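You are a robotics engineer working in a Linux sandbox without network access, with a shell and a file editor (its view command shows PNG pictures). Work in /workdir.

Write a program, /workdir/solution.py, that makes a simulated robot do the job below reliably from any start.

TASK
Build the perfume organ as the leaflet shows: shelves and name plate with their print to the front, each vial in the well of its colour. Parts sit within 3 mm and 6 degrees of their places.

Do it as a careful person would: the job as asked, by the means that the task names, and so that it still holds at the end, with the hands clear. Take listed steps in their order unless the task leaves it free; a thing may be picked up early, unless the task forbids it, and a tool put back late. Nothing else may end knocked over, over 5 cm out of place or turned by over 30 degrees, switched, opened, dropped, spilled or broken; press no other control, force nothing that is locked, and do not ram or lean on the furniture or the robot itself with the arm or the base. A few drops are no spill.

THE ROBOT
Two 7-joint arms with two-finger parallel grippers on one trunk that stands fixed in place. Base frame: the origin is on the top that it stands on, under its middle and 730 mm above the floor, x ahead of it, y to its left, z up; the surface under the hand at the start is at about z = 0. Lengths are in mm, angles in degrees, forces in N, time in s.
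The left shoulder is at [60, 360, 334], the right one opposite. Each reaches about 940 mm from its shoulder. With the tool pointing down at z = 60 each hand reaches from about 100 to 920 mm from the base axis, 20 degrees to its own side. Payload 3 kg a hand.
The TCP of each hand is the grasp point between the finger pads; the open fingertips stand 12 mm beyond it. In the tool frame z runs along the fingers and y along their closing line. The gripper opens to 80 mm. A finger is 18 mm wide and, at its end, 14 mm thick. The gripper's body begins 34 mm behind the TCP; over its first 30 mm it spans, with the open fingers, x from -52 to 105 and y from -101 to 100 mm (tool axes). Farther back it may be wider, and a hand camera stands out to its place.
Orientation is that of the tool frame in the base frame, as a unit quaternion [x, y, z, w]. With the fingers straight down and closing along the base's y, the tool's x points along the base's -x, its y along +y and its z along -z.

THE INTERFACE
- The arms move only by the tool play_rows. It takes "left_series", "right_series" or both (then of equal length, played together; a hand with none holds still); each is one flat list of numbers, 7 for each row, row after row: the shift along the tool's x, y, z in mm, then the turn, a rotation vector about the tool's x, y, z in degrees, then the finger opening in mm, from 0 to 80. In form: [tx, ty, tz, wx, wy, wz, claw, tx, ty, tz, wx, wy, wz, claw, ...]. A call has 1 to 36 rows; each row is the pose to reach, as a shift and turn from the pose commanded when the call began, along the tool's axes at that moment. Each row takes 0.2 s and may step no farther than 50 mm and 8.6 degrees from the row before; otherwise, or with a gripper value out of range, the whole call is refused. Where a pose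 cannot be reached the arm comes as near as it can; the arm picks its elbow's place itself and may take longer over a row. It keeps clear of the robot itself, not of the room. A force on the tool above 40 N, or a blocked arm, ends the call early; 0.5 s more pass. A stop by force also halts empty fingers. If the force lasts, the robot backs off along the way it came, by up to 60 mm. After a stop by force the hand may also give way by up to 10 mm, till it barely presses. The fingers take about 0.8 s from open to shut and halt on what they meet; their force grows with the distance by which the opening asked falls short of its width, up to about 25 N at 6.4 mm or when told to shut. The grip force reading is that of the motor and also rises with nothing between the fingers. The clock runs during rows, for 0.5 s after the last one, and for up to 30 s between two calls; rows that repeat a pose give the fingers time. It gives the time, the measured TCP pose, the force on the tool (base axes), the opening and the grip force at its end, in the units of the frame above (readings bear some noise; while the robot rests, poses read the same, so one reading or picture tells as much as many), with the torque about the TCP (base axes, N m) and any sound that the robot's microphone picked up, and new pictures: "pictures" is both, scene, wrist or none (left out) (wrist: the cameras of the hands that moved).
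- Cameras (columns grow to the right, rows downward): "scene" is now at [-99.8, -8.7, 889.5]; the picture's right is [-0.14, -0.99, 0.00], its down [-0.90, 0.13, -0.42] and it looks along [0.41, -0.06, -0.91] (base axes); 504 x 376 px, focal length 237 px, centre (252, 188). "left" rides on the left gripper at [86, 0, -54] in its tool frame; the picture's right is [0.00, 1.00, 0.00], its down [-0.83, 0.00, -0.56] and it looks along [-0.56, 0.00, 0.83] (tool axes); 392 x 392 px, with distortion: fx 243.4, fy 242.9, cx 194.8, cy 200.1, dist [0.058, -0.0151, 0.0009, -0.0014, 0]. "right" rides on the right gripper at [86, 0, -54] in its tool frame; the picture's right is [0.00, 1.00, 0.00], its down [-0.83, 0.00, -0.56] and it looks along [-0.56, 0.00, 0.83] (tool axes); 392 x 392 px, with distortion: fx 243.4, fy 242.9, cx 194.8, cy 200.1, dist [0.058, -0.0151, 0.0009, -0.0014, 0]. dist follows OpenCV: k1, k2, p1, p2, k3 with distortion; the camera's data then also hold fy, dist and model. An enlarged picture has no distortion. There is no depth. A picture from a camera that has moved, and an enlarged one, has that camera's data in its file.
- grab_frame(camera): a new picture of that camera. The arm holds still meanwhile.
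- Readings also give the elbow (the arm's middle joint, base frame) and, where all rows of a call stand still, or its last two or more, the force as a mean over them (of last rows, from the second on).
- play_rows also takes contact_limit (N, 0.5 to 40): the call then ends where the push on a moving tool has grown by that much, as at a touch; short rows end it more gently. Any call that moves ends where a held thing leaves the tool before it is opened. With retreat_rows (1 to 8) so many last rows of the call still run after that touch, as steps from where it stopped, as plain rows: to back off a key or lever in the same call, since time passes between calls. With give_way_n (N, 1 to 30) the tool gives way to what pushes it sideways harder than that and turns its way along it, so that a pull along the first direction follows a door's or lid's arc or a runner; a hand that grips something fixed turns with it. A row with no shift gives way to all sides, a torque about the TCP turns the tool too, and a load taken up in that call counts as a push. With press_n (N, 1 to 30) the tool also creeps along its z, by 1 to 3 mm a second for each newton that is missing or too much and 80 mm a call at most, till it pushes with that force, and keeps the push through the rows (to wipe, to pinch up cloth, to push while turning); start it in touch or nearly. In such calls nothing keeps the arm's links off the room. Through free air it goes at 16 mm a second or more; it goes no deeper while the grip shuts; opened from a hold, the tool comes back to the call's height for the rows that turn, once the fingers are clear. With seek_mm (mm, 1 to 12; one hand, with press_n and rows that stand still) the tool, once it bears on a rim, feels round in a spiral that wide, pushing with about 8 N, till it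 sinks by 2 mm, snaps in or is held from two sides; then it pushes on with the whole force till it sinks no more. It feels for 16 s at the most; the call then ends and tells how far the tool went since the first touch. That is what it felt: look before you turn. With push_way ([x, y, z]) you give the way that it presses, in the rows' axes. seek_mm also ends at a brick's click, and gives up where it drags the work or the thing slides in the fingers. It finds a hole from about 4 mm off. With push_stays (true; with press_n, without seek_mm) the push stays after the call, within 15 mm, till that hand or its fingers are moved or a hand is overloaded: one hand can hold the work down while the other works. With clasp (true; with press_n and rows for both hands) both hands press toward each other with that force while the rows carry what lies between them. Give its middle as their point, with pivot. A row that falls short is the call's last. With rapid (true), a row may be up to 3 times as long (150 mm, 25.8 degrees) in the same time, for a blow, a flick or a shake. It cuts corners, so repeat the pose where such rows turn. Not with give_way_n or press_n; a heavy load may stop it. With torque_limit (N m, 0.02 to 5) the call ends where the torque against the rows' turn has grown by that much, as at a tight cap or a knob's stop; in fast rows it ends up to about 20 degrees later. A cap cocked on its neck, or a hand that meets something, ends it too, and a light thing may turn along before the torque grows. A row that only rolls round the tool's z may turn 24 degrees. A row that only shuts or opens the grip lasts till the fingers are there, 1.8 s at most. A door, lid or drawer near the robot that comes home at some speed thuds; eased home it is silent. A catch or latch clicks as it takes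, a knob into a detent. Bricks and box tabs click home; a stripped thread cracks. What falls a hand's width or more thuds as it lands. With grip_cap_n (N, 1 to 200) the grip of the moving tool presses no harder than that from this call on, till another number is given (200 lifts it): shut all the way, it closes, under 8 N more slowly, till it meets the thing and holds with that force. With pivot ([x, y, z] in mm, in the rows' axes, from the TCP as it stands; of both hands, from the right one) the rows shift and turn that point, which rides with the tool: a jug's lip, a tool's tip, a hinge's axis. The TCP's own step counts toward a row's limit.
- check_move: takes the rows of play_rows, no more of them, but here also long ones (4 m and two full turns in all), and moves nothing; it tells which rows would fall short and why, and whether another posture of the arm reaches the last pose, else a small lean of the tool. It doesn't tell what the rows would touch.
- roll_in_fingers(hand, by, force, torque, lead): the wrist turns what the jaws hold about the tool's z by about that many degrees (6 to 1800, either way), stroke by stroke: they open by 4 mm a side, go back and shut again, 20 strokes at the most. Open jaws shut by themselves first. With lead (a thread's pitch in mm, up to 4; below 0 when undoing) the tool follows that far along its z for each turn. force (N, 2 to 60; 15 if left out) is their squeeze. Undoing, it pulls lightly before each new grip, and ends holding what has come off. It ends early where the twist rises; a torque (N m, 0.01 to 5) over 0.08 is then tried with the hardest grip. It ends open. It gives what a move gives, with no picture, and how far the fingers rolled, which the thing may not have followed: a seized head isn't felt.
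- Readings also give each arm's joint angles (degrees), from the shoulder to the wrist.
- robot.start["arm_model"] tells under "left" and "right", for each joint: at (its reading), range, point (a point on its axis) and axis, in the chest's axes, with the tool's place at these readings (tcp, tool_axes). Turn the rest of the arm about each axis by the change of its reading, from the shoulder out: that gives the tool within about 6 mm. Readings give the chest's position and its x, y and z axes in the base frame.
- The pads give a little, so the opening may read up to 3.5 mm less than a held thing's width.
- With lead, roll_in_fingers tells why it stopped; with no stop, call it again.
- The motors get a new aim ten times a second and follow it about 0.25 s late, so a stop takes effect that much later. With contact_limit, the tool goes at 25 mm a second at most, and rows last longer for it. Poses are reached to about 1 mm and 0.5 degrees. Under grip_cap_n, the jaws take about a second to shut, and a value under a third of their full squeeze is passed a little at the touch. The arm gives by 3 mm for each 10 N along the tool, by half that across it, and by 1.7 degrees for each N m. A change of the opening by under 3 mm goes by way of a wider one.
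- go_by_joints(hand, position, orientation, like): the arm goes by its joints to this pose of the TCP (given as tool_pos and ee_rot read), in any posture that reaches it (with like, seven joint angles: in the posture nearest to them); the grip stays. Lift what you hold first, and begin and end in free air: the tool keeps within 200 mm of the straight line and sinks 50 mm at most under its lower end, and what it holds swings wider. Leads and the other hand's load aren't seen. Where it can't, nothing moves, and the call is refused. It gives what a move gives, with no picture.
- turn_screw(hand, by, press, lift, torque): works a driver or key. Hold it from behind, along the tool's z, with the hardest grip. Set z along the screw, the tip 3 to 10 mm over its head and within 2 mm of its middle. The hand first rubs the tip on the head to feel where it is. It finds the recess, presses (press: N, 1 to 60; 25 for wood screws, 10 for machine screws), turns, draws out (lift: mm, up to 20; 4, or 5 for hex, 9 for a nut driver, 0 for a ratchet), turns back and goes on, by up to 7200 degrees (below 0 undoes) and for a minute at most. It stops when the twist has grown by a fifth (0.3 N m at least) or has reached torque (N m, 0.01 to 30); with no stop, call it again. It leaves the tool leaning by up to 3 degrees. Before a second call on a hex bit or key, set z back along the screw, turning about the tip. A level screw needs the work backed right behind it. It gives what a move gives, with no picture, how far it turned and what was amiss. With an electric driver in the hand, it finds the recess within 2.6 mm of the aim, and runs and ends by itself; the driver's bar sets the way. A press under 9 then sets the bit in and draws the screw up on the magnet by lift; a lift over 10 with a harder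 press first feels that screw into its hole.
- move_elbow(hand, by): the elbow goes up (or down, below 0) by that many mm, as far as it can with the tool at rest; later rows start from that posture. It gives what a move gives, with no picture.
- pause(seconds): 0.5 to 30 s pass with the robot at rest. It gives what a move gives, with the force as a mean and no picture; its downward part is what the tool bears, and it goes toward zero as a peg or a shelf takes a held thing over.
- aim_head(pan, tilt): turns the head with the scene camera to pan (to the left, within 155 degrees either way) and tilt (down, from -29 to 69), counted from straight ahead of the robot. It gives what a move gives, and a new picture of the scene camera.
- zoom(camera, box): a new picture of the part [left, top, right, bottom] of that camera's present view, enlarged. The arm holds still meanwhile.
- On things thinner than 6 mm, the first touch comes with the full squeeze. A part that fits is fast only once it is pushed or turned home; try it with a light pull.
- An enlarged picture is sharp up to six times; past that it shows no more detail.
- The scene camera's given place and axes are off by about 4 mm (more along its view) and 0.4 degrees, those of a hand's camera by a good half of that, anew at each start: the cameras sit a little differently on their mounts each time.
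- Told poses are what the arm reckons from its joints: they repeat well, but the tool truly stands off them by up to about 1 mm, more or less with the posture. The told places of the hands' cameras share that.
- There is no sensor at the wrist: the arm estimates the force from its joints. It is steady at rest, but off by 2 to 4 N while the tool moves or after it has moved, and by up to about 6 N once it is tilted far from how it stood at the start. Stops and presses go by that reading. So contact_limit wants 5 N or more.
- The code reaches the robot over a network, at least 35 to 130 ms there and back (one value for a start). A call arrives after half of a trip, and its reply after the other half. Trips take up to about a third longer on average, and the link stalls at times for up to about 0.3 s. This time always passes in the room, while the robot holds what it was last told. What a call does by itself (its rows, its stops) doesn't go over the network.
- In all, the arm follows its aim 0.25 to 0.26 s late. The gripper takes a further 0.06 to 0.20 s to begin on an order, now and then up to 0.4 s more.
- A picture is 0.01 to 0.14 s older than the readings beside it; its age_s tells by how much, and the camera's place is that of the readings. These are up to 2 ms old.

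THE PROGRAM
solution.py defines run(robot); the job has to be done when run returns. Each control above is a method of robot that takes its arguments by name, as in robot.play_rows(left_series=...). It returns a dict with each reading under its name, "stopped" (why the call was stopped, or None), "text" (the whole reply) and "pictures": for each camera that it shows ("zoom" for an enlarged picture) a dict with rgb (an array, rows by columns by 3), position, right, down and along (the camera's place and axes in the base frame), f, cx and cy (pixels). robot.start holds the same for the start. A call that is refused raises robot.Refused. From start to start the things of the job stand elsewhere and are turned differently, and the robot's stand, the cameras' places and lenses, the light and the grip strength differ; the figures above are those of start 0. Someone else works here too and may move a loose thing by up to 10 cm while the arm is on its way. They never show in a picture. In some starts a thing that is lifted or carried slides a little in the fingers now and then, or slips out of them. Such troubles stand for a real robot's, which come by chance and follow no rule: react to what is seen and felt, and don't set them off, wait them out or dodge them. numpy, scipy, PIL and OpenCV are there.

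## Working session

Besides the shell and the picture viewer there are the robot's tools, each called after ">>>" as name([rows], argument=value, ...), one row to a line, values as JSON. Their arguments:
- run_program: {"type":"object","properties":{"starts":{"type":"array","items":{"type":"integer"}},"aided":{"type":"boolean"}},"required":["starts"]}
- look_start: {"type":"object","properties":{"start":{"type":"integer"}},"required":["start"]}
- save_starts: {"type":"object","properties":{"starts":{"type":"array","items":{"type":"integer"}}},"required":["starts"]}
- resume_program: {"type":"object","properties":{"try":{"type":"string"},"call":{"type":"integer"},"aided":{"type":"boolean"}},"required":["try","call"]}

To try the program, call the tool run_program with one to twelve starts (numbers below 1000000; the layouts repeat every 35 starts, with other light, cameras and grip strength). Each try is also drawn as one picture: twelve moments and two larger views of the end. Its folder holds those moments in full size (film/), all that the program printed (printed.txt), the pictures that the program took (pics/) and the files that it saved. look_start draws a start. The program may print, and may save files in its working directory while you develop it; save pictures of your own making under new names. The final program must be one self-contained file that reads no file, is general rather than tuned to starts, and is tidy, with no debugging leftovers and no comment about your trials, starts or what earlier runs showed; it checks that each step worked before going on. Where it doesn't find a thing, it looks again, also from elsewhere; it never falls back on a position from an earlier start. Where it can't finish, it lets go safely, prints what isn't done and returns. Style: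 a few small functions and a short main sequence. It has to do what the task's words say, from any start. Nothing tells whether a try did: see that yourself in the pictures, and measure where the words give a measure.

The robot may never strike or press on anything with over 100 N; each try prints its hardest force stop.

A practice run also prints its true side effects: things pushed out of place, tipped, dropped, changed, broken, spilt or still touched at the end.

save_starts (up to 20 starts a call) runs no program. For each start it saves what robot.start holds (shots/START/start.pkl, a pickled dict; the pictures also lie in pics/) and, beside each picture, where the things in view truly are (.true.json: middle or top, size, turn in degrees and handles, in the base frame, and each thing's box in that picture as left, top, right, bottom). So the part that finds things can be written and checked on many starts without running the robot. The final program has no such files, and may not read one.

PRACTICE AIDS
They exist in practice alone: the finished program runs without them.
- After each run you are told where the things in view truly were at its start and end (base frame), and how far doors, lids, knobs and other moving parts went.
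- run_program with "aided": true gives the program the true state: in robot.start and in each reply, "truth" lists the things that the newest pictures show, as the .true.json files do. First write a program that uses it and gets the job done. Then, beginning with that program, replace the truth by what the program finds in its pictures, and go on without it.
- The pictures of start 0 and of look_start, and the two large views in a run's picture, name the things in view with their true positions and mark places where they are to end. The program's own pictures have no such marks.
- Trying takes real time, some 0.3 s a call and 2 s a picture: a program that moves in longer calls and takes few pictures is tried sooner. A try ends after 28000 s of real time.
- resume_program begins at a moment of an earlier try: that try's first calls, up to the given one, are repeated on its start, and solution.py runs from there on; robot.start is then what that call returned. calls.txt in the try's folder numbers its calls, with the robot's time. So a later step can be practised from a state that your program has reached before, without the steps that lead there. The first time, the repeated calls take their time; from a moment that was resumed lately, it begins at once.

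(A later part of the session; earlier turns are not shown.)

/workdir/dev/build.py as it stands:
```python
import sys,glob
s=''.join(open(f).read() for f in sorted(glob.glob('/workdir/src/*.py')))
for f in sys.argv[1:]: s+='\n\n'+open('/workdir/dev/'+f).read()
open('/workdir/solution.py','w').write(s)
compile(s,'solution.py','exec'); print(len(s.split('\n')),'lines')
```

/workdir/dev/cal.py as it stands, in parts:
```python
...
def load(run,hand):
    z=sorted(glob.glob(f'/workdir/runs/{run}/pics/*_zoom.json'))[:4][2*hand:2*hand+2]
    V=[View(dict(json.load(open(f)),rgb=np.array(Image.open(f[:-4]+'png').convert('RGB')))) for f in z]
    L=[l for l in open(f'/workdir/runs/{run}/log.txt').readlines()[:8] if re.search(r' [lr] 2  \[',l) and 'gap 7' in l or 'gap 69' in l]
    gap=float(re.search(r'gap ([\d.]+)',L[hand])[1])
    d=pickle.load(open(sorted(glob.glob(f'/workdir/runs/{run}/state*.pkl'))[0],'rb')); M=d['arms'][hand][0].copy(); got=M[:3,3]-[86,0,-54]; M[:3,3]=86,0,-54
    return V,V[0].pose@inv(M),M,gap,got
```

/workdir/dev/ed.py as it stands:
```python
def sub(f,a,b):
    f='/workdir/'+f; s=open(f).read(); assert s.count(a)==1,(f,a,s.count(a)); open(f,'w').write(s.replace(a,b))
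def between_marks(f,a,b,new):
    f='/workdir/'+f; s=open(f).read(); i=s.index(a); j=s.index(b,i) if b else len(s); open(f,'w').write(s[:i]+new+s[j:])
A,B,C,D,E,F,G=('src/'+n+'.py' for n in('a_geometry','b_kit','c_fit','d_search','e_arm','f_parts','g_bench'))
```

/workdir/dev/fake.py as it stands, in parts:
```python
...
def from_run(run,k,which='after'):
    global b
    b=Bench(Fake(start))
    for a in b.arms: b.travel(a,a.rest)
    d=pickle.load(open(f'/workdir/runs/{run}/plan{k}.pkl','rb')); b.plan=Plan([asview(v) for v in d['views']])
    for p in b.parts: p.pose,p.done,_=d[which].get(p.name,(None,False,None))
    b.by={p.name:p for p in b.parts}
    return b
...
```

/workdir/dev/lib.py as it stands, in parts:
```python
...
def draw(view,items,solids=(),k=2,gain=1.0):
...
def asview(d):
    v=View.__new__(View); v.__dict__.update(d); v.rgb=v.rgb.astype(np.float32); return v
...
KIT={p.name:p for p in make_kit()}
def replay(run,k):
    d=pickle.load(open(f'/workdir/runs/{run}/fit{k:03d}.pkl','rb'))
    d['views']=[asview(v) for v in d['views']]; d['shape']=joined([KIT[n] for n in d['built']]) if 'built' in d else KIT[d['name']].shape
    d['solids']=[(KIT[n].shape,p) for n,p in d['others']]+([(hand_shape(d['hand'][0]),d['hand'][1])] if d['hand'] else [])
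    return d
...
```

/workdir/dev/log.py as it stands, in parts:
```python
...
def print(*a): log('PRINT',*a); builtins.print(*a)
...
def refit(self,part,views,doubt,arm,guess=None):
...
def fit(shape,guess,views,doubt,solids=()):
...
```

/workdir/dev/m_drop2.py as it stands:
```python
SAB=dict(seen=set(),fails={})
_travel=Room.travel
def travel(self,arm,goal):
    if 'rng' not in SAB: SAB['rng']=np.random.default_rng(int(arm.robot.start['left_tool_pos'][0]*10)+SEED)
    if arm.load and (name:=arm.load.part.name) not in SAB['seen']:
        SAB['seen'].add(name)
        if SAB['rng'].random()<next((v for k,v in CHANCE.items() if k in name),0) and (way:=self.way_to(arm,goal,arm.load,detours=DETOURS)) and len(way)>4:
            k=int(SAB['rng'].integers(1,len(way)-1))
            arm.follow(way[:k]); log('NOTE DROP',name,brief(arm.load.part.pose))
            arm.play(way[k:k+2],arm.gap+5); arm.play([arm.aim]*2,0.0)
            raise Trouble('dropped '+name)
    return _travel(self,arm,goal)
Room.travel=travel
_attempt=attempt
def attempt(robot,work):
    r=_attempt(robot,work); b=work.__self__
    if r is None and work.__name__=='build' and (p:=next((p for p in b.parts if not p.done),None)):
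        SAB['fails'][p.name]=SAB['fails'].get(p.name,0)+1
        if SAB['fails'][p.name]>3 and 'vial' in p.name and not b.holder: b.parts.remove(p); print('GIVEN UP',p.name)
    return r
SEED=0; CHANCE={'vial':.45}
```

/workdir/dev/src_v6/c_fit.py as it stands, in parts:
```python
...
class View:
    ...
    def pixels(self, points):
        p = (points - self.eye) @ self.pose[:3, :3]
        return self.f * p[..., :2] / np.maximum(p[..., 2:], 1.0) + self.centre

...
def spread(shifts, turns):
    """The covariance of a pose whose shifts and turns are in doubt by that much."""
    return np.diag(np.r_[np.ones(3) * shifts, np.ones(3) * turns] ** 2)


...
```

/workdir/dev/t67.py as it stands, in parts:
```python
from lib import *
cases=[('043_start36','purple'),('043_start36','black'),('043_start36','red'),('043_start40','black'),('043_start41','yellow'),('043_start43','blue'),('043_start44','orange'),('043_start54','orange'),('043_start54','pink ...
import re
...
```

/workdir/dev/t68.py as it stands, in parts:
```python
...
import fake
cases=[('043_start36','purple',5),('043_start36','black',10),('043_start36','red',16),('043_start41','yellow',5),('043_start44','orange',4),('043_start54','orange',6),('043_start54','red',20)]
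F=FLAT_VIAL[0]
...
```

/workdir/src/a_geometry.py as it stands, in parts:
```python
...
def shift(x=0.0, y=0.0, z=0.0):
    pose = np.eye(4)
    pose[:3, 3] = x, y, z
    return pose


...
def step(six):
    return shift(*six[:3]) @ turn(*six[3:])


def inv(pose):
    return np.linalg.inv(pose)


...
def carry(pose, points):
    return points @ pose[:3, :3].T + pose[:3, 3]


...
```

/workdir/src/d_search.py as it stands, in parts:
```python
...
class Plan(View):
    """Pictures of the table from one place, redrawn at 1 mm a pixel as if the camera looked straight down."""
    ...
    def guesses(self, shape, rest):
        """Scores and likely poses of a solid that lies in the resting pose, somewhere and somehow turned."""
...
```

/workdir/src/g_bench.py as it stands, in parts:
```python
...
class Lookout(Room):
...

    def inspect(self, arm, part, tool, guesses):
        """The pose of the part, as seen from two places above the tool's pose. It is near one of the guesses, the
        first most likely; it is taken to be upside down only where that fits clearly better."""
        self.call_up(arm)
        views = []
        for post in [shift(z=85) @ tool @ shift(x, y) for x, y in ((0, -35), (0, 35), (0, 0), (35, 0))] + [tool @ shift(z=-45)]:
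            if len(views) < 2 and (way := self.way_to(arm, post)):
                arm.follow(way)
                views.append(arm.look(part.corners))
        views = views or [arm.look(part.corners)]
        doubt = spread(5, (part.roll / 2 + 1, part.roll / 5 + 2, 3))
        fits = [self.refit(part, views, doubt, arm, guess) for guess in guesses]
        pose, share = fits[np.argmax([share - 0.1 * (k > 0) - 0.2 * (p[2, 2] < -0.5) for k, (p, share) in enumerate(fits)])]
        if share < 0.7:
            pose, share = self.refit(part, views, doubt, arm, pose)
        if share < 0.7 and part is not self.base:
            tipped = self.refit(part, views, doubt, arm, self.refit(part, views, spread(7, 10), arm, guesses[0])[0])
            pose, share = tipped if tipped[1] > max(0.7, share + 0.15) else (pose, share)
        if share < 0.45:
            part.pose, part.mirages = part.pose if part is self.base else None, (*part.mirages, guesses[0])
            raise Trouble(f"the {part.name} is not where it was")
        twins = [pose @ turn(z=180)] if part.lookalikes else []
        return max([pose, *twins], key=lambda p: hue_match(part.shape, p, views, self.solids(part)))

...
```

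```bash
cd /workdir/dev; cat > t72.py <<'E'
from lib import *
T={'043_start43':[266,-9,74],'043_start40':[387,-124,28],'043_start36':[392.6,40.6,70.6]}
for run,k in [('043_start43',k) for k in (197,199,202,204,206,208)]+[('043_start40',184),('043_start40',187),('043_start36',151),('043_start36',212),('043_start54',211),('043_start36',99)]:
    d=replay(run,k); p=KIT[d['name']]; doubt=spread(5,(p.roll/2+1,p.roll/5+2,3)); f=lambda g,s:fit(d['shape'],g,d['views'],s,d['solids'])
    show=lambda r:'%.2f %s %2.0f |'%(r[1],carry(r[0],np.array([0,0,34.])).round().astype(int),np.degrees(np.arccos(r[0][2,2])))
    t=time.time(); A=f(f(d['guess'],spread(7,10))[0],doubt)
    M=shift(*p.shape.middle); rng=np.random.default_rng(0)
    B=max((f(f(d['guess']@M@step(rng.normal(0,1,6)*[5,5,8,10,10,0])@inv(M),spread(6,6))[0],doubt) for _ in range(6)),key=lambda r:r[1])
    C=d['guess'],0
    for _ in range(6): C=max(C,f(f(C[0]@M@step(rng.normal(0,1,6)*[5,5,8,10,10,0])@inv(M),spread(6,6))[0],doubt),key=lambda r:r[1])
    print(run,k,len(d['views']),show(A),show(B),show(C),'%.1fs'%(time.time()-t))
E
python3 t72.py
```

```text
043_start43 197 2 0.36 [274 -11  92] 25 | 0.92 [265  -9  75] 17 | 0.52 [256  -8 131] 35 | 4.7s
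043_start43 199 2 0.89 [265  -9  74] 18 | 0.89 [265  -9  74] 18 | 0.55 [274 -28 131] 30 | 4.6s
043_start43 202 2 0.52 [278  -3  81] 22 | 0.93 [266  -9  75] 17 | 0.93 [266  -9  75] 17 | 4.9s
043_start43 204 2 0.86 [266  -9  75] 17 | 0.89 [266  -9  75] 17 | 0.53 [260 -47 100] 11 | 4.0s
043_start43 206 2 0.43 [273 -10  95] 25 | 0.92 [266  -9  75] 18 | 0.58 [265  -6 143] 15 | 4.3s
043_start43 208 2 0.76 [266  -8  75] 18 | 0.91 [266  -9  75] 18 | 0.46 [286 -22 119] 38 | 4.5s
043_start40 184 2 0.94 [ 387 -124   29] 60 | 0.94 [ 387 -124   29] 60 | 0.92 [ 387 -124   29] 60 | 4.6s
043_start40 187 2 0.79 [ 387 -124   28] 60 | 0.81 [ 387 -124   28] 60 | 0.82 [ 387 -124   28] 60 | 4.5s
043_start36 151 2 0.94 [393  50 103] 17 | 0.94 [393  50 103] 17 | 0.94 [393  50 103] 17 | 4.7s
043_start36 212 2 0.47 [343  25  68]  4 | 0.51 [344  24  57] 14 | 0.50 [360  24  67] 19 | 4.4s
043_start54 211 2 0.19 [ 281 -131   40]  6 | 0.26 [ 288 -132   38]  2 | 0.62 [ 314 -129   43] 27 | 3.8s
043_start36 99 2 0.24 [ 629 -438   22] 119 | 0.25 [ 635 -449   40] 81 | 0.61 [ 655 -445   -7] 104 | 4.3s
```

```bash
cd /workdir/dev; cat > e57.py <<'E'
from ed import *
sub(G,'''            tipped = self.refit(part, views, doubt, arm, self.refit(part, views, spread(7, 10), arm, guesses[0])[0])
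            pose, share = tipped if tipped[1] > max(0.7, share + 0.15) else (pose, share)
''','''            tipped = self.refit_widely(part, views, doubt, arm, guesses[0])
            pose, share = tipped if tipped[1] > max(0.75, share + 0.15) else (pose, share)
''')
sub(G,'''    def inspect(self, arm, part, tool, guesses):''','''    def refit_widely(self, part, views, doubt, arm, guess):
        """The best fit from poses all round the guess, for a part that may lean on something."""
        about, jolts = shift(*part.shape.middle), np.random.default_rng(0).normal(0, (5, 5, 8, 10, 10, 2), (8, 6))
        rough = [self.refit(part, views, spread(6, 6), arm, guess @ about @ step(jolt) @ inv(about))[0] for jolt in jolts]
        return max((self.refit(part, views, doubt, arm, pose) for pose in rough), key=lambda found: found[1])

    def inspect(self, arm, part, tool, guesses):''')
E
python3 e57.py; cat m_drop.py | head -30; sed -i "s/^SEED=0; CHANCE=.*/SEED=1; CHANCE={'vial':.15,'shelf':.3,'side':.2,'plate':.4}/" m_drop2.py; sed -i "s/if SAB\['fails'\]\[p.name\]>3 and/if SAB['fails'][p.name]>5 and/" m_drop2.py; python3 build.py log.py m_drop2.py; cp -r ../src src_v7
```

```text
STARTS={622.7: 0, 507.9: 1, 613.9: 2, 601.5: 3, 561.9: 4, 588.1: 5, 639.1: 6, 557.9: 7, 587.2: 8, 548.5: 9, 510.3: 10, 520.9: 11, 654.8: 12, 512.6: 13, 546.9: 14, 654.4: 15, 521.0: 16, 673.5: 17, 493.2: 18, 530.7: 19}
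SAB=dict(n=0,seen=set())
_travel=Room.travel
def travel(self,arm,goal):
    if 'kind' not in SAB:
        s=STARTS.get(arm.robot.start['left_tool_pos'][0],0); SAB.update(kind=KINDS.get(s,'shelf'),rng=np.random.default_rng(s+SEED))
    if arm.load and SAB['kind'] in arm.load.part.name and arm.load.part.name not in SAB['seen'] and len(SAB['seen'])<3:
        way=self.way_to(arm,goal,arm.load,detours=DETOURS)
        if way and len(way)>6:
            SAB['seen'].add(arm.load.part.name); k=int(SAB['rng'].integers(3,min(22,len(way)))); name=arm.load.part.name
            arm.follow(way[:k]); log('NOTE DROP',name,brief(arm.load.part.pose))
            arm.play(way[k:k+2],arm.gap+5); arm.play([arm.aim]*2); arm.play([arm.aim]*2,0.0)
            raise Trouble('dropped '+name)
    return _travel(self,arm,goal)
Room.travel=travel
_install=Bench.install
class Enough(BaseException): pass
def install(self,part):
    if part.name=={'side':'cream shelf','shelf':'yellow vial','vial':'pink vial'}[SAB['kind']]: raise Enough
    return _install(self,part)
Bench.install=install
_run2=run
def run(robot):
    try: _run2(robot)
    except Enough: print('enough')
KINDS={}; SEED=0
_attempt=attempt
def attempt(robot,work):
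    SAB['n']+=1
    if SAB['n']>7: raise Enough
1596 lines
```

>>> run_program(starts=[0,1,2,3,8,9,13,17], aided=true)

```text
start 0: the program ran to its end; ended at 763 s after 396 calls; force stops 0; side effects: none; picture: runs/046_start0/film.png
truly, at the start (base frame, mm): organ base middle [382.0, -19.0, 8.0], turned -92.0 degrees; stepped side middle [353.0, -359.0, 52.0], turned -95.0 degrees; stepped side middle [349.0, -404.0, 52.0], turned -95.0 degrees; green organ shelf middle [184.0, 194.0, 8.0], turned -91.0 degrees; black essence vial middle [433.0, -262.0, 43.0], turned -95.0 degrees; red essence vial middle [294.0, -195.0, 43.0], turned -95.0 degrees; blue essence vial middle [357.0, -311.0, 43.0], turned -95.0 degrees; pink organ shelf middle [377.0, 257.0, 20.0], turned -82.0 degrees; pink essence vial middle [438.0, -207.0, 43.0], turned -95.0 degrees; purple essence vial middle [285.0, -305.0, 43.0], turned -95.0 degrees; white essence vial middle [361.0, -256.0, 43.0], turned -95.0 degrees; cream organ shelf middle [275.0, 278.0, 20.0], turned -90.0 degrees; yellow essence vial middle [366.0, -201.0, 43.0], turned -95.0 degrees; orange essence vial middle [428.0, -317.0, 43.0], turned -95.0 degrees; green essence vial middle [290.0, -250.0, 43.0], turned -95.0 degrees; name plate middle [485.0, 280.0, 21.0], turned -90.0 degrees
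truly, at the end (base frame, mm): organ base middle [382.0, -19.0, 8.0], turned -92.0 degrees; stepped side middle [402.0, 76.0, 54.0], turned -92.0 degrees; stepped side middle [372.0, -400.0, 18.0], turned -78.0 degrees; green organ shelf middle [184.0, 194.0, 8.0], turned -91.0 degrees; black essence vial middle [433.0, -262.0, 43.0], turned -95.0 degrees; red essence vial middle [294.0, -195.0, 43.0], turned -95.0 degrees; blue essence vial middle [510.0, -399.0, 34.0], turned 0.0 degrees; pink organ shelf middle [377.0, 257.0, 20.0], turned -82.0 degrees; pink essence vial middle [438.0, -207.0, 43.0], turned -95.0 degrees; purple essence vial middle [175.0, -50.0, 34.0], turned 0.0 degrees; white essence vial middle [361.0, -256.0, 43.0], turned -95.0 degrees; cream organ shelf middle [275.0, 278.0, 20.0], turned -90.0 degrees; yellow essence vial middle [366.0, -201.0, 43.0], turned -95.0 degrees; orange essence vial middle [428.0, -317.0, 43.0], turned -95.0 degrees; green essence vial middle [290.0, -250.0, 43.0], turned -95.0 degrees; name plate middle [485.0, 280.0, 21.0], turned -90.0 degrees
dropped left side
stopped in row 6 (left hand): the force on the tool changed by as much as was asked; the commanded pose now lies on the row's line, as far along as the tool got
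stopped in row 3 (right hand): the force on the tool changed by as much as was asked; the commanded pose now lies on the row's line, as far along as the tool got
stopped in row 6 (left hand): the force on the tool changed by as much as was asked; the commanded pose now lies on the row's line, as far along as the tool got
no hand can move the right side as things stand
stopped in row 3 (left hand): the force on the tool changed by as much as was asked; the commanded pose now lies on the row's line, as far along as the tool got
no hand can move the right side as things stand
no hand can move the right side as things stand
no hand can move the right side as things stand
not done: ['right side', 'cream shelf', 'rose shelf', 'teal shelf', 'yellow vial', 'orange vial', 'green vial', 'pink vial', 'purple vial', 'white vial', 'black vial', 'red vial', 'blue vial', 'name plate']

start 1: the program ran to its end; ended at 625 s after 303 calls; force stops 0; side effects: none; picture: runs/046_start1/film.png
truly, at the start (base frame, mm): organ base middle [375.0, -14.0, 8.0], turned -91.0 degrees; stepped side middle [364.0, -360.0, 52.0], turned -88.0 degrees; stepped side middle [366.0, -406.0, 52.0], turned -88.0 degrees; green organ shelf middle [345.0, 284.0, 20.0], turned -88.0 degrees; black essence vial middle [432.0, -254.0, 43.0], turned -88.0 degrees; red essence vial middle [286.0, -205.0, 43.0], turned -88.0 degrees; blue essence vial middle [362.0, -312.0, 43.0], turned -88.0 degrees; pink organ shelf middle [415.0, 287.0, 20.0], turned -88.0 degrees; pink essence vial middle [430.0, -199.0, 43.0], turned -88.0 degrees; purple essence vial middle [290.0, -315.0, 43.0], turned -88.0 degrees; white essence vial middle [360.0, -257.0, 43.0], turned -88.0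 degrees; cream organ shelf middle [246.0, 306.0, 20.0], turned 92.0 degrees; yellow essence vial middle [358.0, -202.0, 43.0], turned -88.0 degrees; orange essence vial middle [434.0, -309.0, 43.0], turned -88.0 degrees; green essence vial middle [288.0, -260.0, 43.0], turned -88.0 degrees; name plate middle [485.0, 290.0, 21.0], turned -88.0 degrees
truly, at the end (base frame, mm): organ base middle [375.0, -14.0, 8.0], turned -91.0 degrees; stepped side middle [393.0, 80.0, 54.0], turned -91.0 degrees; stepped side middle [417.0, -42.0, 64.0], turned -91.0 degrees; green organ shelf middle [345.0, 284.0, 20.0], turned -88.0 degrees; black essence vial middle [432.0, -254.0, 43.0], turned -88.0 degrees; red essence vial middle [286.0, -205.0, 43.0], turned -88.0 degrees; blue essence vial middle [198.0, -100.0, 34.0], turned 0.0 degrees; pink organ shelf middle [415.0, 287.0, 20.0], turned -88.0 degrees; pink essence vial middle [430.0, -199.0, 43.0], turned -88.0 degrees; purple essence vial middle [173.0, 0.0, 34.0], turned 0.0 degrees; white essence vial middle [360.0, -257.0, 43.0], turned -88.0 degrees; cream organ shelf middle [246.0, 306.0, 20.0], turned 92.0 degrees; yellow essence vial middle [358.0, -202.0, 43.0], turned -88.0 degrees; orange essence vial middle [434.0, -309.0, 43.0], turned -88.0 degrees; green essence vial middle [288.0, -260.0, 43.0], turned -88.0 degrees; name plate middle [485.0, 290.0, 21.0], turned -88.0 degrees
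dropped left side
the right side has slipped
the right side is not where it was
no hand can move the right side as things stand
no hand can move the right side as things stand
no hand can move the right side as things stand
no hand can move the right side as things stand
no hand can move the right side as things stand
no hand can move the right side as things stand
not done: ['right side', 'cream shelf', 'rose shelf', 'teal shelf', 'yellow vial', 'orange vial', 'green vial', 'pink vial', 'purple vial', 'white vial', 'black vial', 'red vial', 'blue vial', 'name plate']

start 2: the program ran to its end; ended at 1077 s after 845 calls; force stops 0; side effects: none; picture: runs/046_start2/film.png
truly, at the start (base frame, mm): organ base middle [390.0, -15.0, 8.0], turned -90.0 degrees; stepped side middle [370.0, -364.0, 52.0], turned -84.0 degrees; stepped side middle [374.0, -410.0, 52.0], turned -84.0 degrees; green organ shelf middle [348.0, 265.0, 20.0], turned -90.0 degrees; black essence vial middle [430.0, -254.0, 43.0], turned -84.0 degrees; red essence vial middle [281.0, -214.0, 43.0], turned -84.0 degrees; blue essence vial middle [365.0, -316.0, 43.0], turned -84.0 degrees; pink organ shelf middle [418.0, 265.0, 20.0], turned -90.0 degrees; pink essence vial middle [425.0, -199.0, 43.0], turned -84.0 degrees; purple essence vial middle [293.0, -324.0, 43.0], turned -84.0 degrees; white essence vial middle [359.0, -262.0, 43.0], turned -84.0 degrees; cream organ shelf middle [180.0, 84.0, 8.0], turned 75.0 degrees; yellow essence vial middle [353.0, -207.0, 43.0], turned -84.0 degrees; orange essence vial middle [436.0, -309.0, 43.0], turned -84.0 degrees; green essence vial middle [287.0, -269.0, 43.0], turned -84.0 degrees; name plate middle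 [488.0, 265.0, 21.0], turned -90.0 degrees
truly, at the end (base frame, mm): organ base middle [390.0, -15.0, 8.0], turned -89.0 degrees; stepped side middle [406.0, 80.0, 54.0], turned -89.0 degrees; green organ shelf middle [362.0, -16.0, 40.0], turned -90.0 degrees; black essence vial middle [362.0, 40.0, 72.0], turned -90.0 degrees; red essence vial middle [362.0, -16.0, 72.0], turned -73.0 degrees; blue essence vial middle [362.0, -71.0, 72.0], turned -89.0 degrees; pink organ shelf middle [407.0, -15.0, 68.0], turned -90.0 degrees; pink essence vial middle [406.0, 41.0, 100.0], turned -89.0 degrees; purple essence vial middle [406.0, -15.0, 100.0], turned -78.0 degrees; white essence vial middle [407.0, -71.0, 100.0], turned -86.0 degrees; cream organ shelf middle [450.0, -15.0, 96.0], turned -90.0 degrees; yellow essence vial middle [451.0, 41.0, 128.0], turned -83.0 degrees; orange essence vial middle [450.0, -14.0, 128.0], turned -89.0 degrees; green essence vial middle [451.0, -71.0, 128.0], turned -81.0 degrees; name plate middle [318.0, -16.0, 24.0], turned -89.0 degrees
stopped in row 8 (right hand): the held thing left the tool; the commanded pose is now the measured one
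dropped yellow vial
dropped purple vial
dropped red vial
not done: []

start 3: the program ran to its end; ended at 703 s after 406 calls; force stops 0; side effects: none; picture: runs/046_start3/film.png
truly, at the start (base frame, mm): organ base middle [339.0, -41.0, 8.0], turned 1.0 degrees; stepped side middle [355.0, -356.0, 52.0], turned -92.0 degrees; stepped side middle [353.0, -402.0, 52.0], turned -92.0 degrees; green organ shelf middle [348.0, 265.0, 20.0], turned -90.0 degrees; black essence vial middle [431.0, -256.0, 43.0], turned -92.0 degrees; red essence vial middle [290.0, -195.0, 43.0], turned -92.0 degrees; blue essence vial middle [357.0, -308.0, 43.0], turned -92.0 degrees; pink organ shelf middle [418.0, 265.0, 20.0], turned -90.0 degrees; pink essence vial middle [433.0, -201.0, 43.0], turned -92.0 degrees; purple essence vial middle [285.0, -305.0, 43.0], turned -92.0 degrees; white essence vial middle [359.0, -253.0, 43.0], turned -92.0 degrees; cream organ shelf middle [214.0, 185.0, 16.0], turned -68.0 degrees; yellow essence vial middle [361.0, -198.0, 43.0], turned -92.0 degrees; orange essence vial middle [429.0, -311.0, 43.0], turned -92.0 degrees; green essence vial middle [287.0, -250.0, 43.0], turned -92.0 degrees; name plate middle [488.0, 265.0, 21.0], turned -90.0 degrees
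truly, at the end (base frame, mm): organ base middle [339.0, -41.0, 8.0], turned 1.0 degrees; stepped side middle [433.0, -24.0, 54.0], turned 1.0 degrees; stepped side middle [243.0, -26.0, 54.0], turned 1.0 degrees; green organ shelf middle [339.0, -144.0, 18.0], turned 1.0 degrees; black essence vial middle [199.0, 200.0, 34.0], turned 0.0 degrees; red essence vial middle [290.0, -195.0, 43.0], turned -92.0 degrees; blue essence vial middle [357.0, -308.0, 43.0], turned -92.0 degrees; pink organ shelf middle [338.0, -26.0, 68.0], turned 1.0 degrees; pink essence vial middle [343.0, 200.0, 46.0], turned 0.0 degrees; purple essence vial middle [285.0, -305.0, 43.0], turned -92.0 degrees; white essence vial middle [359.0, -253.0, 43.0], turned -92.0 degrees; cream organ shelf middle [337.0, 19.0, 96.0], turned 1.0 degrees; yellow essence vial middle [361.0, -198.0, 43.0], turned -92.0 degrees; orange essence vial middle [429.0, -311.0, 43.0], turned -92.0 degrees; green essence vial middle [287.0, -250.0, 43.0], turned -92.0 degrees; name plate middle [488.0, 265.0, 21.0], turned -90.0 degrees
dropped teal shelf
no hand can move the teal shelf as things stand
no hand can move the teal shelf as things stand
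no hand can move the teal shelf as things stand
no hand can move the teal shelf as things stand
no hand can move the teal shelf as things stand
no hand can move the teal shelf as things stand
no hand can move the teal shelf as things stand
not done: ['teal shelf', 'yellow vial', 'orange vial', 'green vial', 'pink vial', 'purple vial', 'white vial', 'black vial', 'red vial', 'blue vial', 'name plate']

start 8: the program ran to its end; ended at 1147 s after 841 calls; force stops 0; side effects: none; picture: runs/046_start8/film.png
truly, at the start (base frame, mm): organ base middle [317.0, -22.0, 8.0], turned -167.0 degrees; stepped side middle [336.0, -366.0, 52.0], turned -98.0 degrees; stepped side middle [329.0, -412.0, 52.0], turned -98.0 degrees; green organ shelf middle [335.0, 215.0, 20.0], turned 90.0 degrees; black essence vial middle [422.0, -275.0, 43.0], turned -98.0 degrees; red essence vial middle [288.0, -199.0, 43.0], turned -98.0 degrees; blue essence vial middle [343.0, -319.0, 43.0], turned -98.0 degrees; pink organ shelf middle [430.0, 226.0, 20.0], turned -85.0 degrees; pink essence vial middle [430.0, -220.0, 43.0], turned -98.0 degrees; purple essence vial middle [271.0, -308.0, 43.0], turned -98.0 degrees; white essence vial middle [351.0, -264.0, 43.0], turned -98.0 degrees; cream organ shelf middle [207.0, 236.0, 8.0], turned -91.0 degrees; yellow essence vial middle [359.0, -210.0, 43.0], turned -98.0 degrees; orange essence vial middle [414.0, -329.0, 43.0], turned -98.0 degrees; green essence vial middle [280.0, -254.0, 43.0], turned -98.0 degrees; name plate middle [488.0, 265.0, 21.0], turned -90.0 degrees
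truly, at the end (base frame, mm): organ base middle [318.0, -22.0, 8.0], turned -167.0 degrees; stepped side middle [228.0, -60.0, 54.0], turned -167.0 degrees; green organ shelf middle [312.0, 5.0, 40.0], turned -167.0 degrees; black essence vial middle [422.0, -275.0, 43.0], turned -98.0 degrees; red essence vial middle [288.0, -199.0, 43.0], turned -98.0 degrees; blue essence vial middle [343.0, -319.0, 43.0], turned -98.0 degrees; pink organ shelf middle [321.0, -37.0, 68.0], turned -167.0 degrees; pink essence vial middle [401.0, 3.0, 89.0], turned 129.0 degrees; purple essence vial middle [343.0, 199.0, 46.0], turned 0.0 degrees; white essence vial middle [351.0, -264.0, 43.0], turned -98.0 degrees; cream organ shelf middle [332.0, -81.0, 96.0], turned -167.0 degrees; yellow essence vial middle [386.0, -69.0, 128.0], turned -166.0 degrees; orange essence vial middle [347.0, -37.0, 92.0], turned -142.0 degrees; green essence vial middle [277.0, -94.0, 128.0], turned -166.0 degrees; name plate middle [488.0, 265.0, 21.0], turned -90.0 degrees
dropped left side
dropped orange vial
no hand can move the orange vial as things stand
no hand can move the orange vial as things stand
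no hand can move the orange vial as things stand
no hand can move the orange vial as things stand
no hand can move the orange vial as things stand
GIVEN UP orange vial
stopped in row 9 (left hand): the force on the tool changed by as much as was asked; the commanded pose now lies on the row's line, as far along as the tool got
stopped in row 10 (left hand): the force on the tool changed by as much as was asked; the commanded pose now lies on the row's line, as far along as the tool got
stopped in row 10 (right hand): the force on the tool changed by as much as was asked; the commanded pose now lies on the row's line, as far along as the tool got
stopped in row 10 (right hand): the force on the tool changed by as much as was asked; the commanded pose now lies on the row's line, as far along as the tool got
stopped in row 10 (right hand): the force on the tool changed by as much as was asked; the commanded pose now lies on the row's line, as far along as the tool got
stopped in row 10 (right hand): the force on the tool changed by as much as was asked; the commanded pose now lies on the row's line, as far along as the tool got
stopped in row 10 (right hand): the force on the tool changed by as much as was asked; the commanded pose now lies on the row's line, as far along as the tool got
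stopped in row 10 (right hand): the force on the tool changed by as much as was asked; the commanded pose now lies on the row's line, as far along as the tool got
not done: ['purple vial', 'white vial', 'black vial', 'red vial', 'blue vial', 'name plate']

start 9: the program ran to its end; ended at 1242 s after 913 calls; force stops 0; side effects: none; picture: runs/046_start9/film.png
truly, at the start (base frame, mm): organ base middle [380.0, -10.0, 8.0], turned -90.0 degrees; stepped side middle [355.0, -340.0, 52.0], turned -95.0 degrees; stepped side middle [351.0, -386.0, 52.0], turned -95.0 degrees; green organ shelf middle [303.0, 230.0, 20.0], turned 98.0 degrees; black essence vial middle [436.0, -244.0, 43.0], turned -95.0 degrees; red essence vial middle [298.0, -176.0, 43.0], turned -95.0 degrees; blue essence vial middle [359.0, -292.0, 43.0], turned -95.0 degrees; pink organ shelf middle [406.0, 289.0, 20.0], turned 76.0 degrees; pink essence vial middle [441.0, -189.0, 43.0], turned -95.0 degrees; purple essence vial middle [288.0, -286.0, 43.0], turned -95.0 degrees; white essence vial middle [364.0, -237.0, 43.0], turned -95.0 degrees; cream organ shelf middle [207.0, 128.0, 8.0], turned -84.0 degrees; yellow essence vial middle [369.0, -183.0, 43.0], turned -95.0 degrees; orange essence vial middle [431.0, -299.0, 43.0], turned -95.0 degrees; green essence vial middle [293.0, -231.0, 43.0], turned -95.0 degrees; name plate middle [486.0, 264.0, 21.0], turned -91.0 degrees
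truly, at the end (base frame, mm): organ base middle [380.0, -10.0, 8.0], turned -90.0 degrees; stepped side middle [396.0, 85.0, 54.0], turned -90.0 degrees; green organ shelf middle [352.0, -10.0, 40.0], turned -90.0 degrees; black essence vial middle [353.0, 46.0, 72.0], turned -89.0 degrees; red essence vial middle [353.0, -11.0, 72.0], turned -91.0 degrees; blue essence vial middle [352.0, -66.0, 72.0], turned -89.0 degrees; pink organ shelf middle [397.0, -10.0, 68.0], turned -90.0 degrees; pink essence vial middle [396.0, 46.0, 100.0], turned -90.0 degrees; purple essence vial middle [397.0, -9.0, 100.0], turned -89.0 degrees; white essence vial middle [396.0, -65.0, 100.0], turned -89.0 degrees; cream organ shelf middle [441.0, -10.0, 96.0], turned -90.0 degrees; yellow essence vial middle [441.0, 45.0, 128.0], turned -77.0 degrees; orange essence vial middle [441.0, -10.0, 128.0], turned -89.0 degrees; green essence vial middle [441.0, -67.0, 128.0], turned -83.0 degrees; name plate middle [259.0, -11.0, 3.0], turned -96.0 degrees
dropped rose shelf
the rose shelf is not where it was
stopped in row 5 (left hand): the force on the tool changed by as much as was asked; the commanded pose now lies on the row's line, as far along as the tool got
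stopped in row 5 (left hand): the force on the tool changed by as much as was asked; the commanded pose now lies on the row's line, as far along as the tool got
dropped red vial
dropped name plate
no hand can move the name plate as things stand
no hand can move the name plate as things stand
no hand can move the name plate as things stand
no hand can move the name plate as things stand
no hand can move the name plate as things stand
no hand can move the name plate as things stand
no hand can move the name plate as things stand
not done: ['name plate']

start 13: the program ran to its end; ended at 1101 s after 582 calls; force stops 0; side effects: none; picture: runs/046_start13/film.png
truly, at the start (base frame, mm): organ base middle [407.0, -1.0, 8.0], turned -94.0 degrees; stepped side middle [337.0, -336.0, 52.0], turned -96.0 degrees; stepped side middle [333.0, -382.0, 52.0], turned -96.0 degrees; green organ shelf middle [348.0, 265.0, 20.0], turned -90.0 degrees; black essence vial middle [419.0, -241.0, 43.0], turned -96.0 degrees; red essence vial middle [282.0, -172.0, 43.0], turned -96.0 degrees; blue essence vial middle [342.0, -288.0, 43.0], turned -96.0 degrees; pink organ shelf middle [408.0, 264.0, 20.0], turned 90.0 degrees; pink essence vial middle [425.0, -186.0, 43.0], turned -96.0 degrees; purple essence vial middle [271.0, -281.0, 43.0], turned -96.0 degrees; white essence vial middle [348.0, -234.0, 43.0], turned -96.0 degrees; cream organ shelf middle [202.0, 21.0, 8.0], turned -96.0 degrees; yellow essence vial middle [353.0, -179.0, 43.0], turned -96.0 degrees; orange essence vial middle [414.0, -296.0, 43.0], turned -96.0 degrees; green essence vial middle [276.0, -226.0, 43.0], turned -96.0 degrees; name plate middle [488.0, 265.0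, 21.0], turned -90.0 degrees
truly, at the end (base frame, mm): organ base middle [407.0, -1.0, 8.0], turned -94.0 degrees; stepped side middle [430.0, 93.0, 54.0], turned -94.0 degrees; stepped side middle [416.0, -97.0, 54.0], turned -94.0 degrees; green organ shelf middle [278.0, 16.0, 21.0], turned -99.0 degrees; black essence vial middle [419.0, -241.0, 43.0], turned -96.0 degrees; red essence vial middle [282.0, -172.0, 43.0], turned -96.0 degrees; blue essence vial middle [342.0, -288.0, 43.0], turned -96.0 degrees; pink organ shelf middle [423.0, -2.0, 68.0], turned -94.0 degrees; pink essence vial middle [425.0, -186.0, 43.0], turned -96.0 degrees; purple essence vial middle [271.0, -281.0, 43.0], turned -96.0 degrees; white essence vial middle [348.0, -234.0, 43.0], turned -96.0 degrees; cream organ shelf middle [467.0, -5.0, 96.0], turned -94.0 degrees; yellow essence vial middle [353.0, -179.0, 43.0], turned -96.0 degrees; orange essence vial middle [414.0, -296.0, 43.0], turned -96.0 degrees; green essence vial middle [276.0, -226.0, 43.0], turned -96.0 degrees; name plate middle [488.0, 265.0, 21.0], turned -90.0 degrees
the rose shelf is not where it was
dropped rose shelf
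dropped teal shelf
no hand can move the teal shelf as things stand
no hand can move the teal shelf as things stand
no hand can move the teal shelf as things stand
the teal shelf cannot be got into a good grip
the teal shelf is not where it was
the teal shelf cannot be got into a good grip
no hand can move the teal shelf as things stand
not done: ['teal shelf', 'yellow vial', 'orange vial', 'green vial', 'pink vial', 'purple vial', 'white vial', 'black vial', 'red vial', 'blue vial', 'name plate']

start 17: the program ran to its end; ended at 1124 s after 572 calls; force stops 1, the hardest at 44 N; side effects: none; picture: runs/046_start17/film.png
truly, at the start (base frame, mm): organ base middle [301.0, -27.0, 8.0], turned 80.0 degrees; stepped side middle [375.0, -365.0, 52.0], turned -85.0 degrees; stepped side middle [379.0, -411.0, 52.0], turned -85.0 degrees; green organ shelf middle [348.0, 265.0, 20.0], turned -90.0 degrees; black essence vial middle [438.0, -256.0, 43.0], turned -85.0 degrees; red essence vial middle [290.0, -213.0, 43.0], turned -85.0 degrees; blue essence vial middle [371.0, -317.0, 43.0], turned -85.0 degrees; pink organ shelf middle [418.0, 265.0, 20.0], turned -90.0 degrees; pink essence vial middle [434.0, -202.0, 43.0], turned -85.0 degrees; purple essence vial middle [299.0, -323.0, 43.0], turned -85.0 degrees; white essence vial middle [367.0, -262.0, 43.0], turned -85.0 degrees; cream organ shelf middle [273.0, 299.0, 20.0], turned 82.0 degrees; yellow essence vial middle [362.0, -207.0, 43.0], turned -85.0 degrees; orange essence vial middle [443.0, -311.0, 43.0], turned -85.0 degrees; green essence vial middle [295.0, -268.0, 43.0], turned -85.0 degrees; name plate middle [488.0, 265.0, 21.0], turned -90.0 degrees
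truly, at the end (base frame, mm): organ base middle [301.0, -25.0, 8.0], turned 81.0 degrees; stepped side middle [351.0, -139.0, 20.0], turned 81.0 degrees; stepped side middle [271.0, -112.0, 54.0], turned 81.0 degrees; green organ shelf middle [348.0, 265.0, 20.0], turned -90.0 degrees; black essence vial middle [438.0, -256.0, 43.0], turned -85.0 degrees; red essence vial middle [289.0, -212.0, 43.0], turned -80.0 degrees; blue essence vial middle [371.0, -317.0, 43.0], turned -85.0 degrees; pink organ shelf middle [418.0, 265.0, 20.0], turned -90.0 degrees; pink essence vial middle [434.0, -202.0, 43.0], turned -85.0 degrees; purple essence vial middle [174.0, -200.0, 34.0], turned 0.0 degrees; white essence vial middle [150.0, 199.0, 34.0], turned 137.0 degrees; cream organ shelf middle [273.0, 299.0, 20.0], turned 82.0 degrees; yellow essence vial middle [363.0, -208.0, 43.0], turned -85.0 degrees; orange essence vial middle [443.0, -311.0, 43.0], turned -85.0 degrees; green essence vial middle [151.0, 100.0, 34.0], turned -180.0 degrees; name plate middle [488.0, 265.0, 21.0], turned -90.0 degrees
dropped left side
the right side is not where it was
stopped in row 4 (left hand): the force on the tool changed by as much as was asked; the commanded pose now lies on the row's line, as far along as the tool got
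the right side is not where it was
the right side is not where it was
the right side is not where it was
the fingers missed the right side
stopped in row 2 (left hand): the force on the tool passed its limit at 44 N (the readings are from after the stop); the commanded pose is now the measured one
no hand can move the right side as things stand
not done: ['right side', 'cream shelf', 'rose shelf', 'teal shelf', 'yellow vial', 'orange vial', 'green vial', 'pink vial', 'purple vial', 'white vial', 'black vial', 'red vial', 'blue vial', 'name plate']
```

```bash
cd /workdir/runs; for d in 0[34][0-9]_*; do [ -f $d/log.txt ] && awk -v d=$d '/ pick /{p=$0; n=0} /   [lr] [0-9]+ /{n++; prev=cur; cur=$0} /held thing left the tool.*err|PRINT.*has slipped/{ split(p,a," "); print d, a[6],a[7], "moves since pick", n; print "     ", substr(prev,12,60); print "     ", substr(cur,12,140)}' $d/log.txt; done | cut -c1-170
```

```text
036_start10 cream shelf moves since pick 6
      190     r 7  [246.7, -22.8, 49.4] gap 27.0 F [-1.4, -0.1, -2
      192     r 8  [399.8, 34.3, 160.2] gap 0.0 F [-1.0, -1.0, -1.7] stopped in row 8 (right hand): the held thing left the tool; the commanded po
036_start11 teal shelf moves since pick 6
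      262     r 7  [340.8, 229.4, 61.9] gap 27.0 F [1.3, 1.7, -2.5
      264     r 18  [348.7, 189.2, 136.9] gap 0.0 F [0.2, 0.5, 0.4] stopped in row 7 (right hand): the held thing left the tool; the commanded pos
036_start18 cream shelf moves since pick 6
      292     l 7  [150.1, 150.1, 47.5] gap 41.6 F [-1.8, 0.1, -4.
      294     l 20  [175.2, -91.7, 146.9] gap 0.0 F [-0.6, -0.8, -0.9] stopped in row 17 (left hand): the held thing left the tool; the commanded 
036_start6 teal shelf moves since pick 5
      245     r 2  [333.5, 271.4, 30.7] gap 27.0 F [0.1, 0.2, 0.5]
      246     r 7  [333.6, 271.1, 60.8] gap 0.0 F [0.2, 1.2, -0.5]  err [ 0.1 -0.5  0.1]  
036_start6 teal shelf moves since pick 6
      246     r 7  [333.6, 271.1, 60.8] gap 0.0 F [0.2, 1.2, -0.5]
      247     r 2  [333.6, 271.1, 60.6] gap 0.0 F [0.3, 1.5, -0.2] stopped in row 1 (right hand): the held thing left the tool; the commanded pose
040_start11 cream shelf moves since pick 6
      150     l 7  [282.6, 395.4, 62.9] gap 41.8 F [0.9, -4.6, -0.
      152     l 22  [314.4, 259.9, 83.9] gap 0.0 F [-0.9, -2.5, 1.9] stopped in row 15 (left hand): the held thing left the tool; the commanded po
040_start54 teal shelf moves since pick 5
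      224     r 2  [317.9, 269.7, 38.2] gap 26.9 F [-0.2, 0.2, -0.
      225     r 7  [318.0, 269.6, 68.2] gap 0.0 F [-0.1, -0.4, -1.2] stopped in row 7 (right hand): the held thing left the tool; the commanded po
041_start40 orange vial moves since pick 5
      365     l 2  [437.9, -295.5, 73.1] gap 20.2 F [-1.7, -0.1, 1
      366     l 7  [437.6, -295.8, 102.5] gap 0.0 F [0.0, 1.1, -1.3] stopped in row 7 (left hand): the held thing left the tool; the commanded pos
041_start54 white vial moves since pick 6
      506     l 7  [360.6, -259.0, 103.3] gap 20.4 F [-2.1, -2.1, 
      508     l 8  [415.5, -99.6, 182.4] gap 0.0 F [0.2, -1.0, 1.2] stopped in row 8 (left hand): the held thing left the tool; the commanded pose
043_start45 left side moves since pick 5
      54     r 2  [401.3, -368.0, 79.8] gap 7.6 F [-1.0, 0.6, 1.1]
      55     r 7  [401.7, -367.7, 109.1] gap 0.0 F [-1.8, 0.8, -0.2]  err [ 0.3  0.3 -0.6]  
043_start45 left side moves since pick 6
      55     r 7  [401.7, -367.7, 109.1] gap 0.0 F [-1.8, 0.8, -0.
      56     r 2  [401.8, -367.6, 109.1] gap 0.0 F [-1.6, 1.0, -0.1] stopped in row 1 (right hand): the held thing left the tool; the commanded po
046_start1 right side moves since pick 5
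      134     r 2  [447.0, -41.3, 91.1] gap 7.6 F [0.4, -0.3, -0.3
      135     r 7  [446.4, -41.1, 121.5] gap 0.0 F [0.8, -2.0, 0.5]  err [-0.5  0.2  0.4]  
046_start1 right side moves since pick 6
      135     r 7  [446.4, -41.1, 121.5] gap 0.0 F [0.8, -2.0, 0.5
      136     r 2  [446.3, -41.0, 121.4] gap 0.0 F [0.8, -2.4, 0.0] stopped in row 2 (right hand): the held thing left the tool; the commanded pos
046_start2 teal shelf moves since pick 6
      234     r 7  [349.0, 237.4, 61.2] gap 27.1 F [-1.9, 1.6, -1.
      236     r 11  [363.1, 88.7, 117.3] gap 0.0 F [-1.4, 2.1, -1.4] stopped in row 8 (right hand): the held thing left the tool; the commanded po
```

```bash
cd /workdir/dev; cat > t73.py <<'E'
from lib import *
import re
ims=[]
for a in sys.argv[1:]:
    run,k,x,y=a.split(':'); run=glob.glob('/workdir/runs/'+run.replace('_','_start'))[0]
    ks=sorted(int(re.findall(r'plan(\d+)\.pkl',f)[0]) for f in glob.glob(run+'/plan*[0-9].pkl')); k=ks[int(k)] if int(k)<0 else int(k)
    d=pickle.load(open(f'{run}/plan{k}.pkl','rb')); P=Plan([asview(v) for v in d['views']])
    im=draw(P,[(KIT[n].shape,s[0]) for n,s in d['after'].items() if s[0] is not None and not s[1]],k=1.3)
    u,v=(P.pixels(np.array([float(x),float(y),20]))*1.3).astype(int); im=np.pad(im,((200,200),(200,200),(0,0)))[v:v+400,u:u+400].copy(); cv2.putText(im,a+' p%d'%k,(4,16),0,.55,(255,255,0),2); ims.append(im)
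ims+=[ims[0]*0]*(-len(ims)%4)
cv2.imwrite('m.png',np.vstack([np.hstack(ims[i:i+4]) for i in range(0,len(ims),4)])[...,::-1])
E
python3 t73.py 046_0:-1:372:-370 046_1:-1:400:-42 046_3:-1:339:-120 046_8:4:340:-40 046_9:-1:300:-11 046_13:-1:320:0 046_17:2:330:-100 046_17:-1:330:-100
```

```text
(no output)
```

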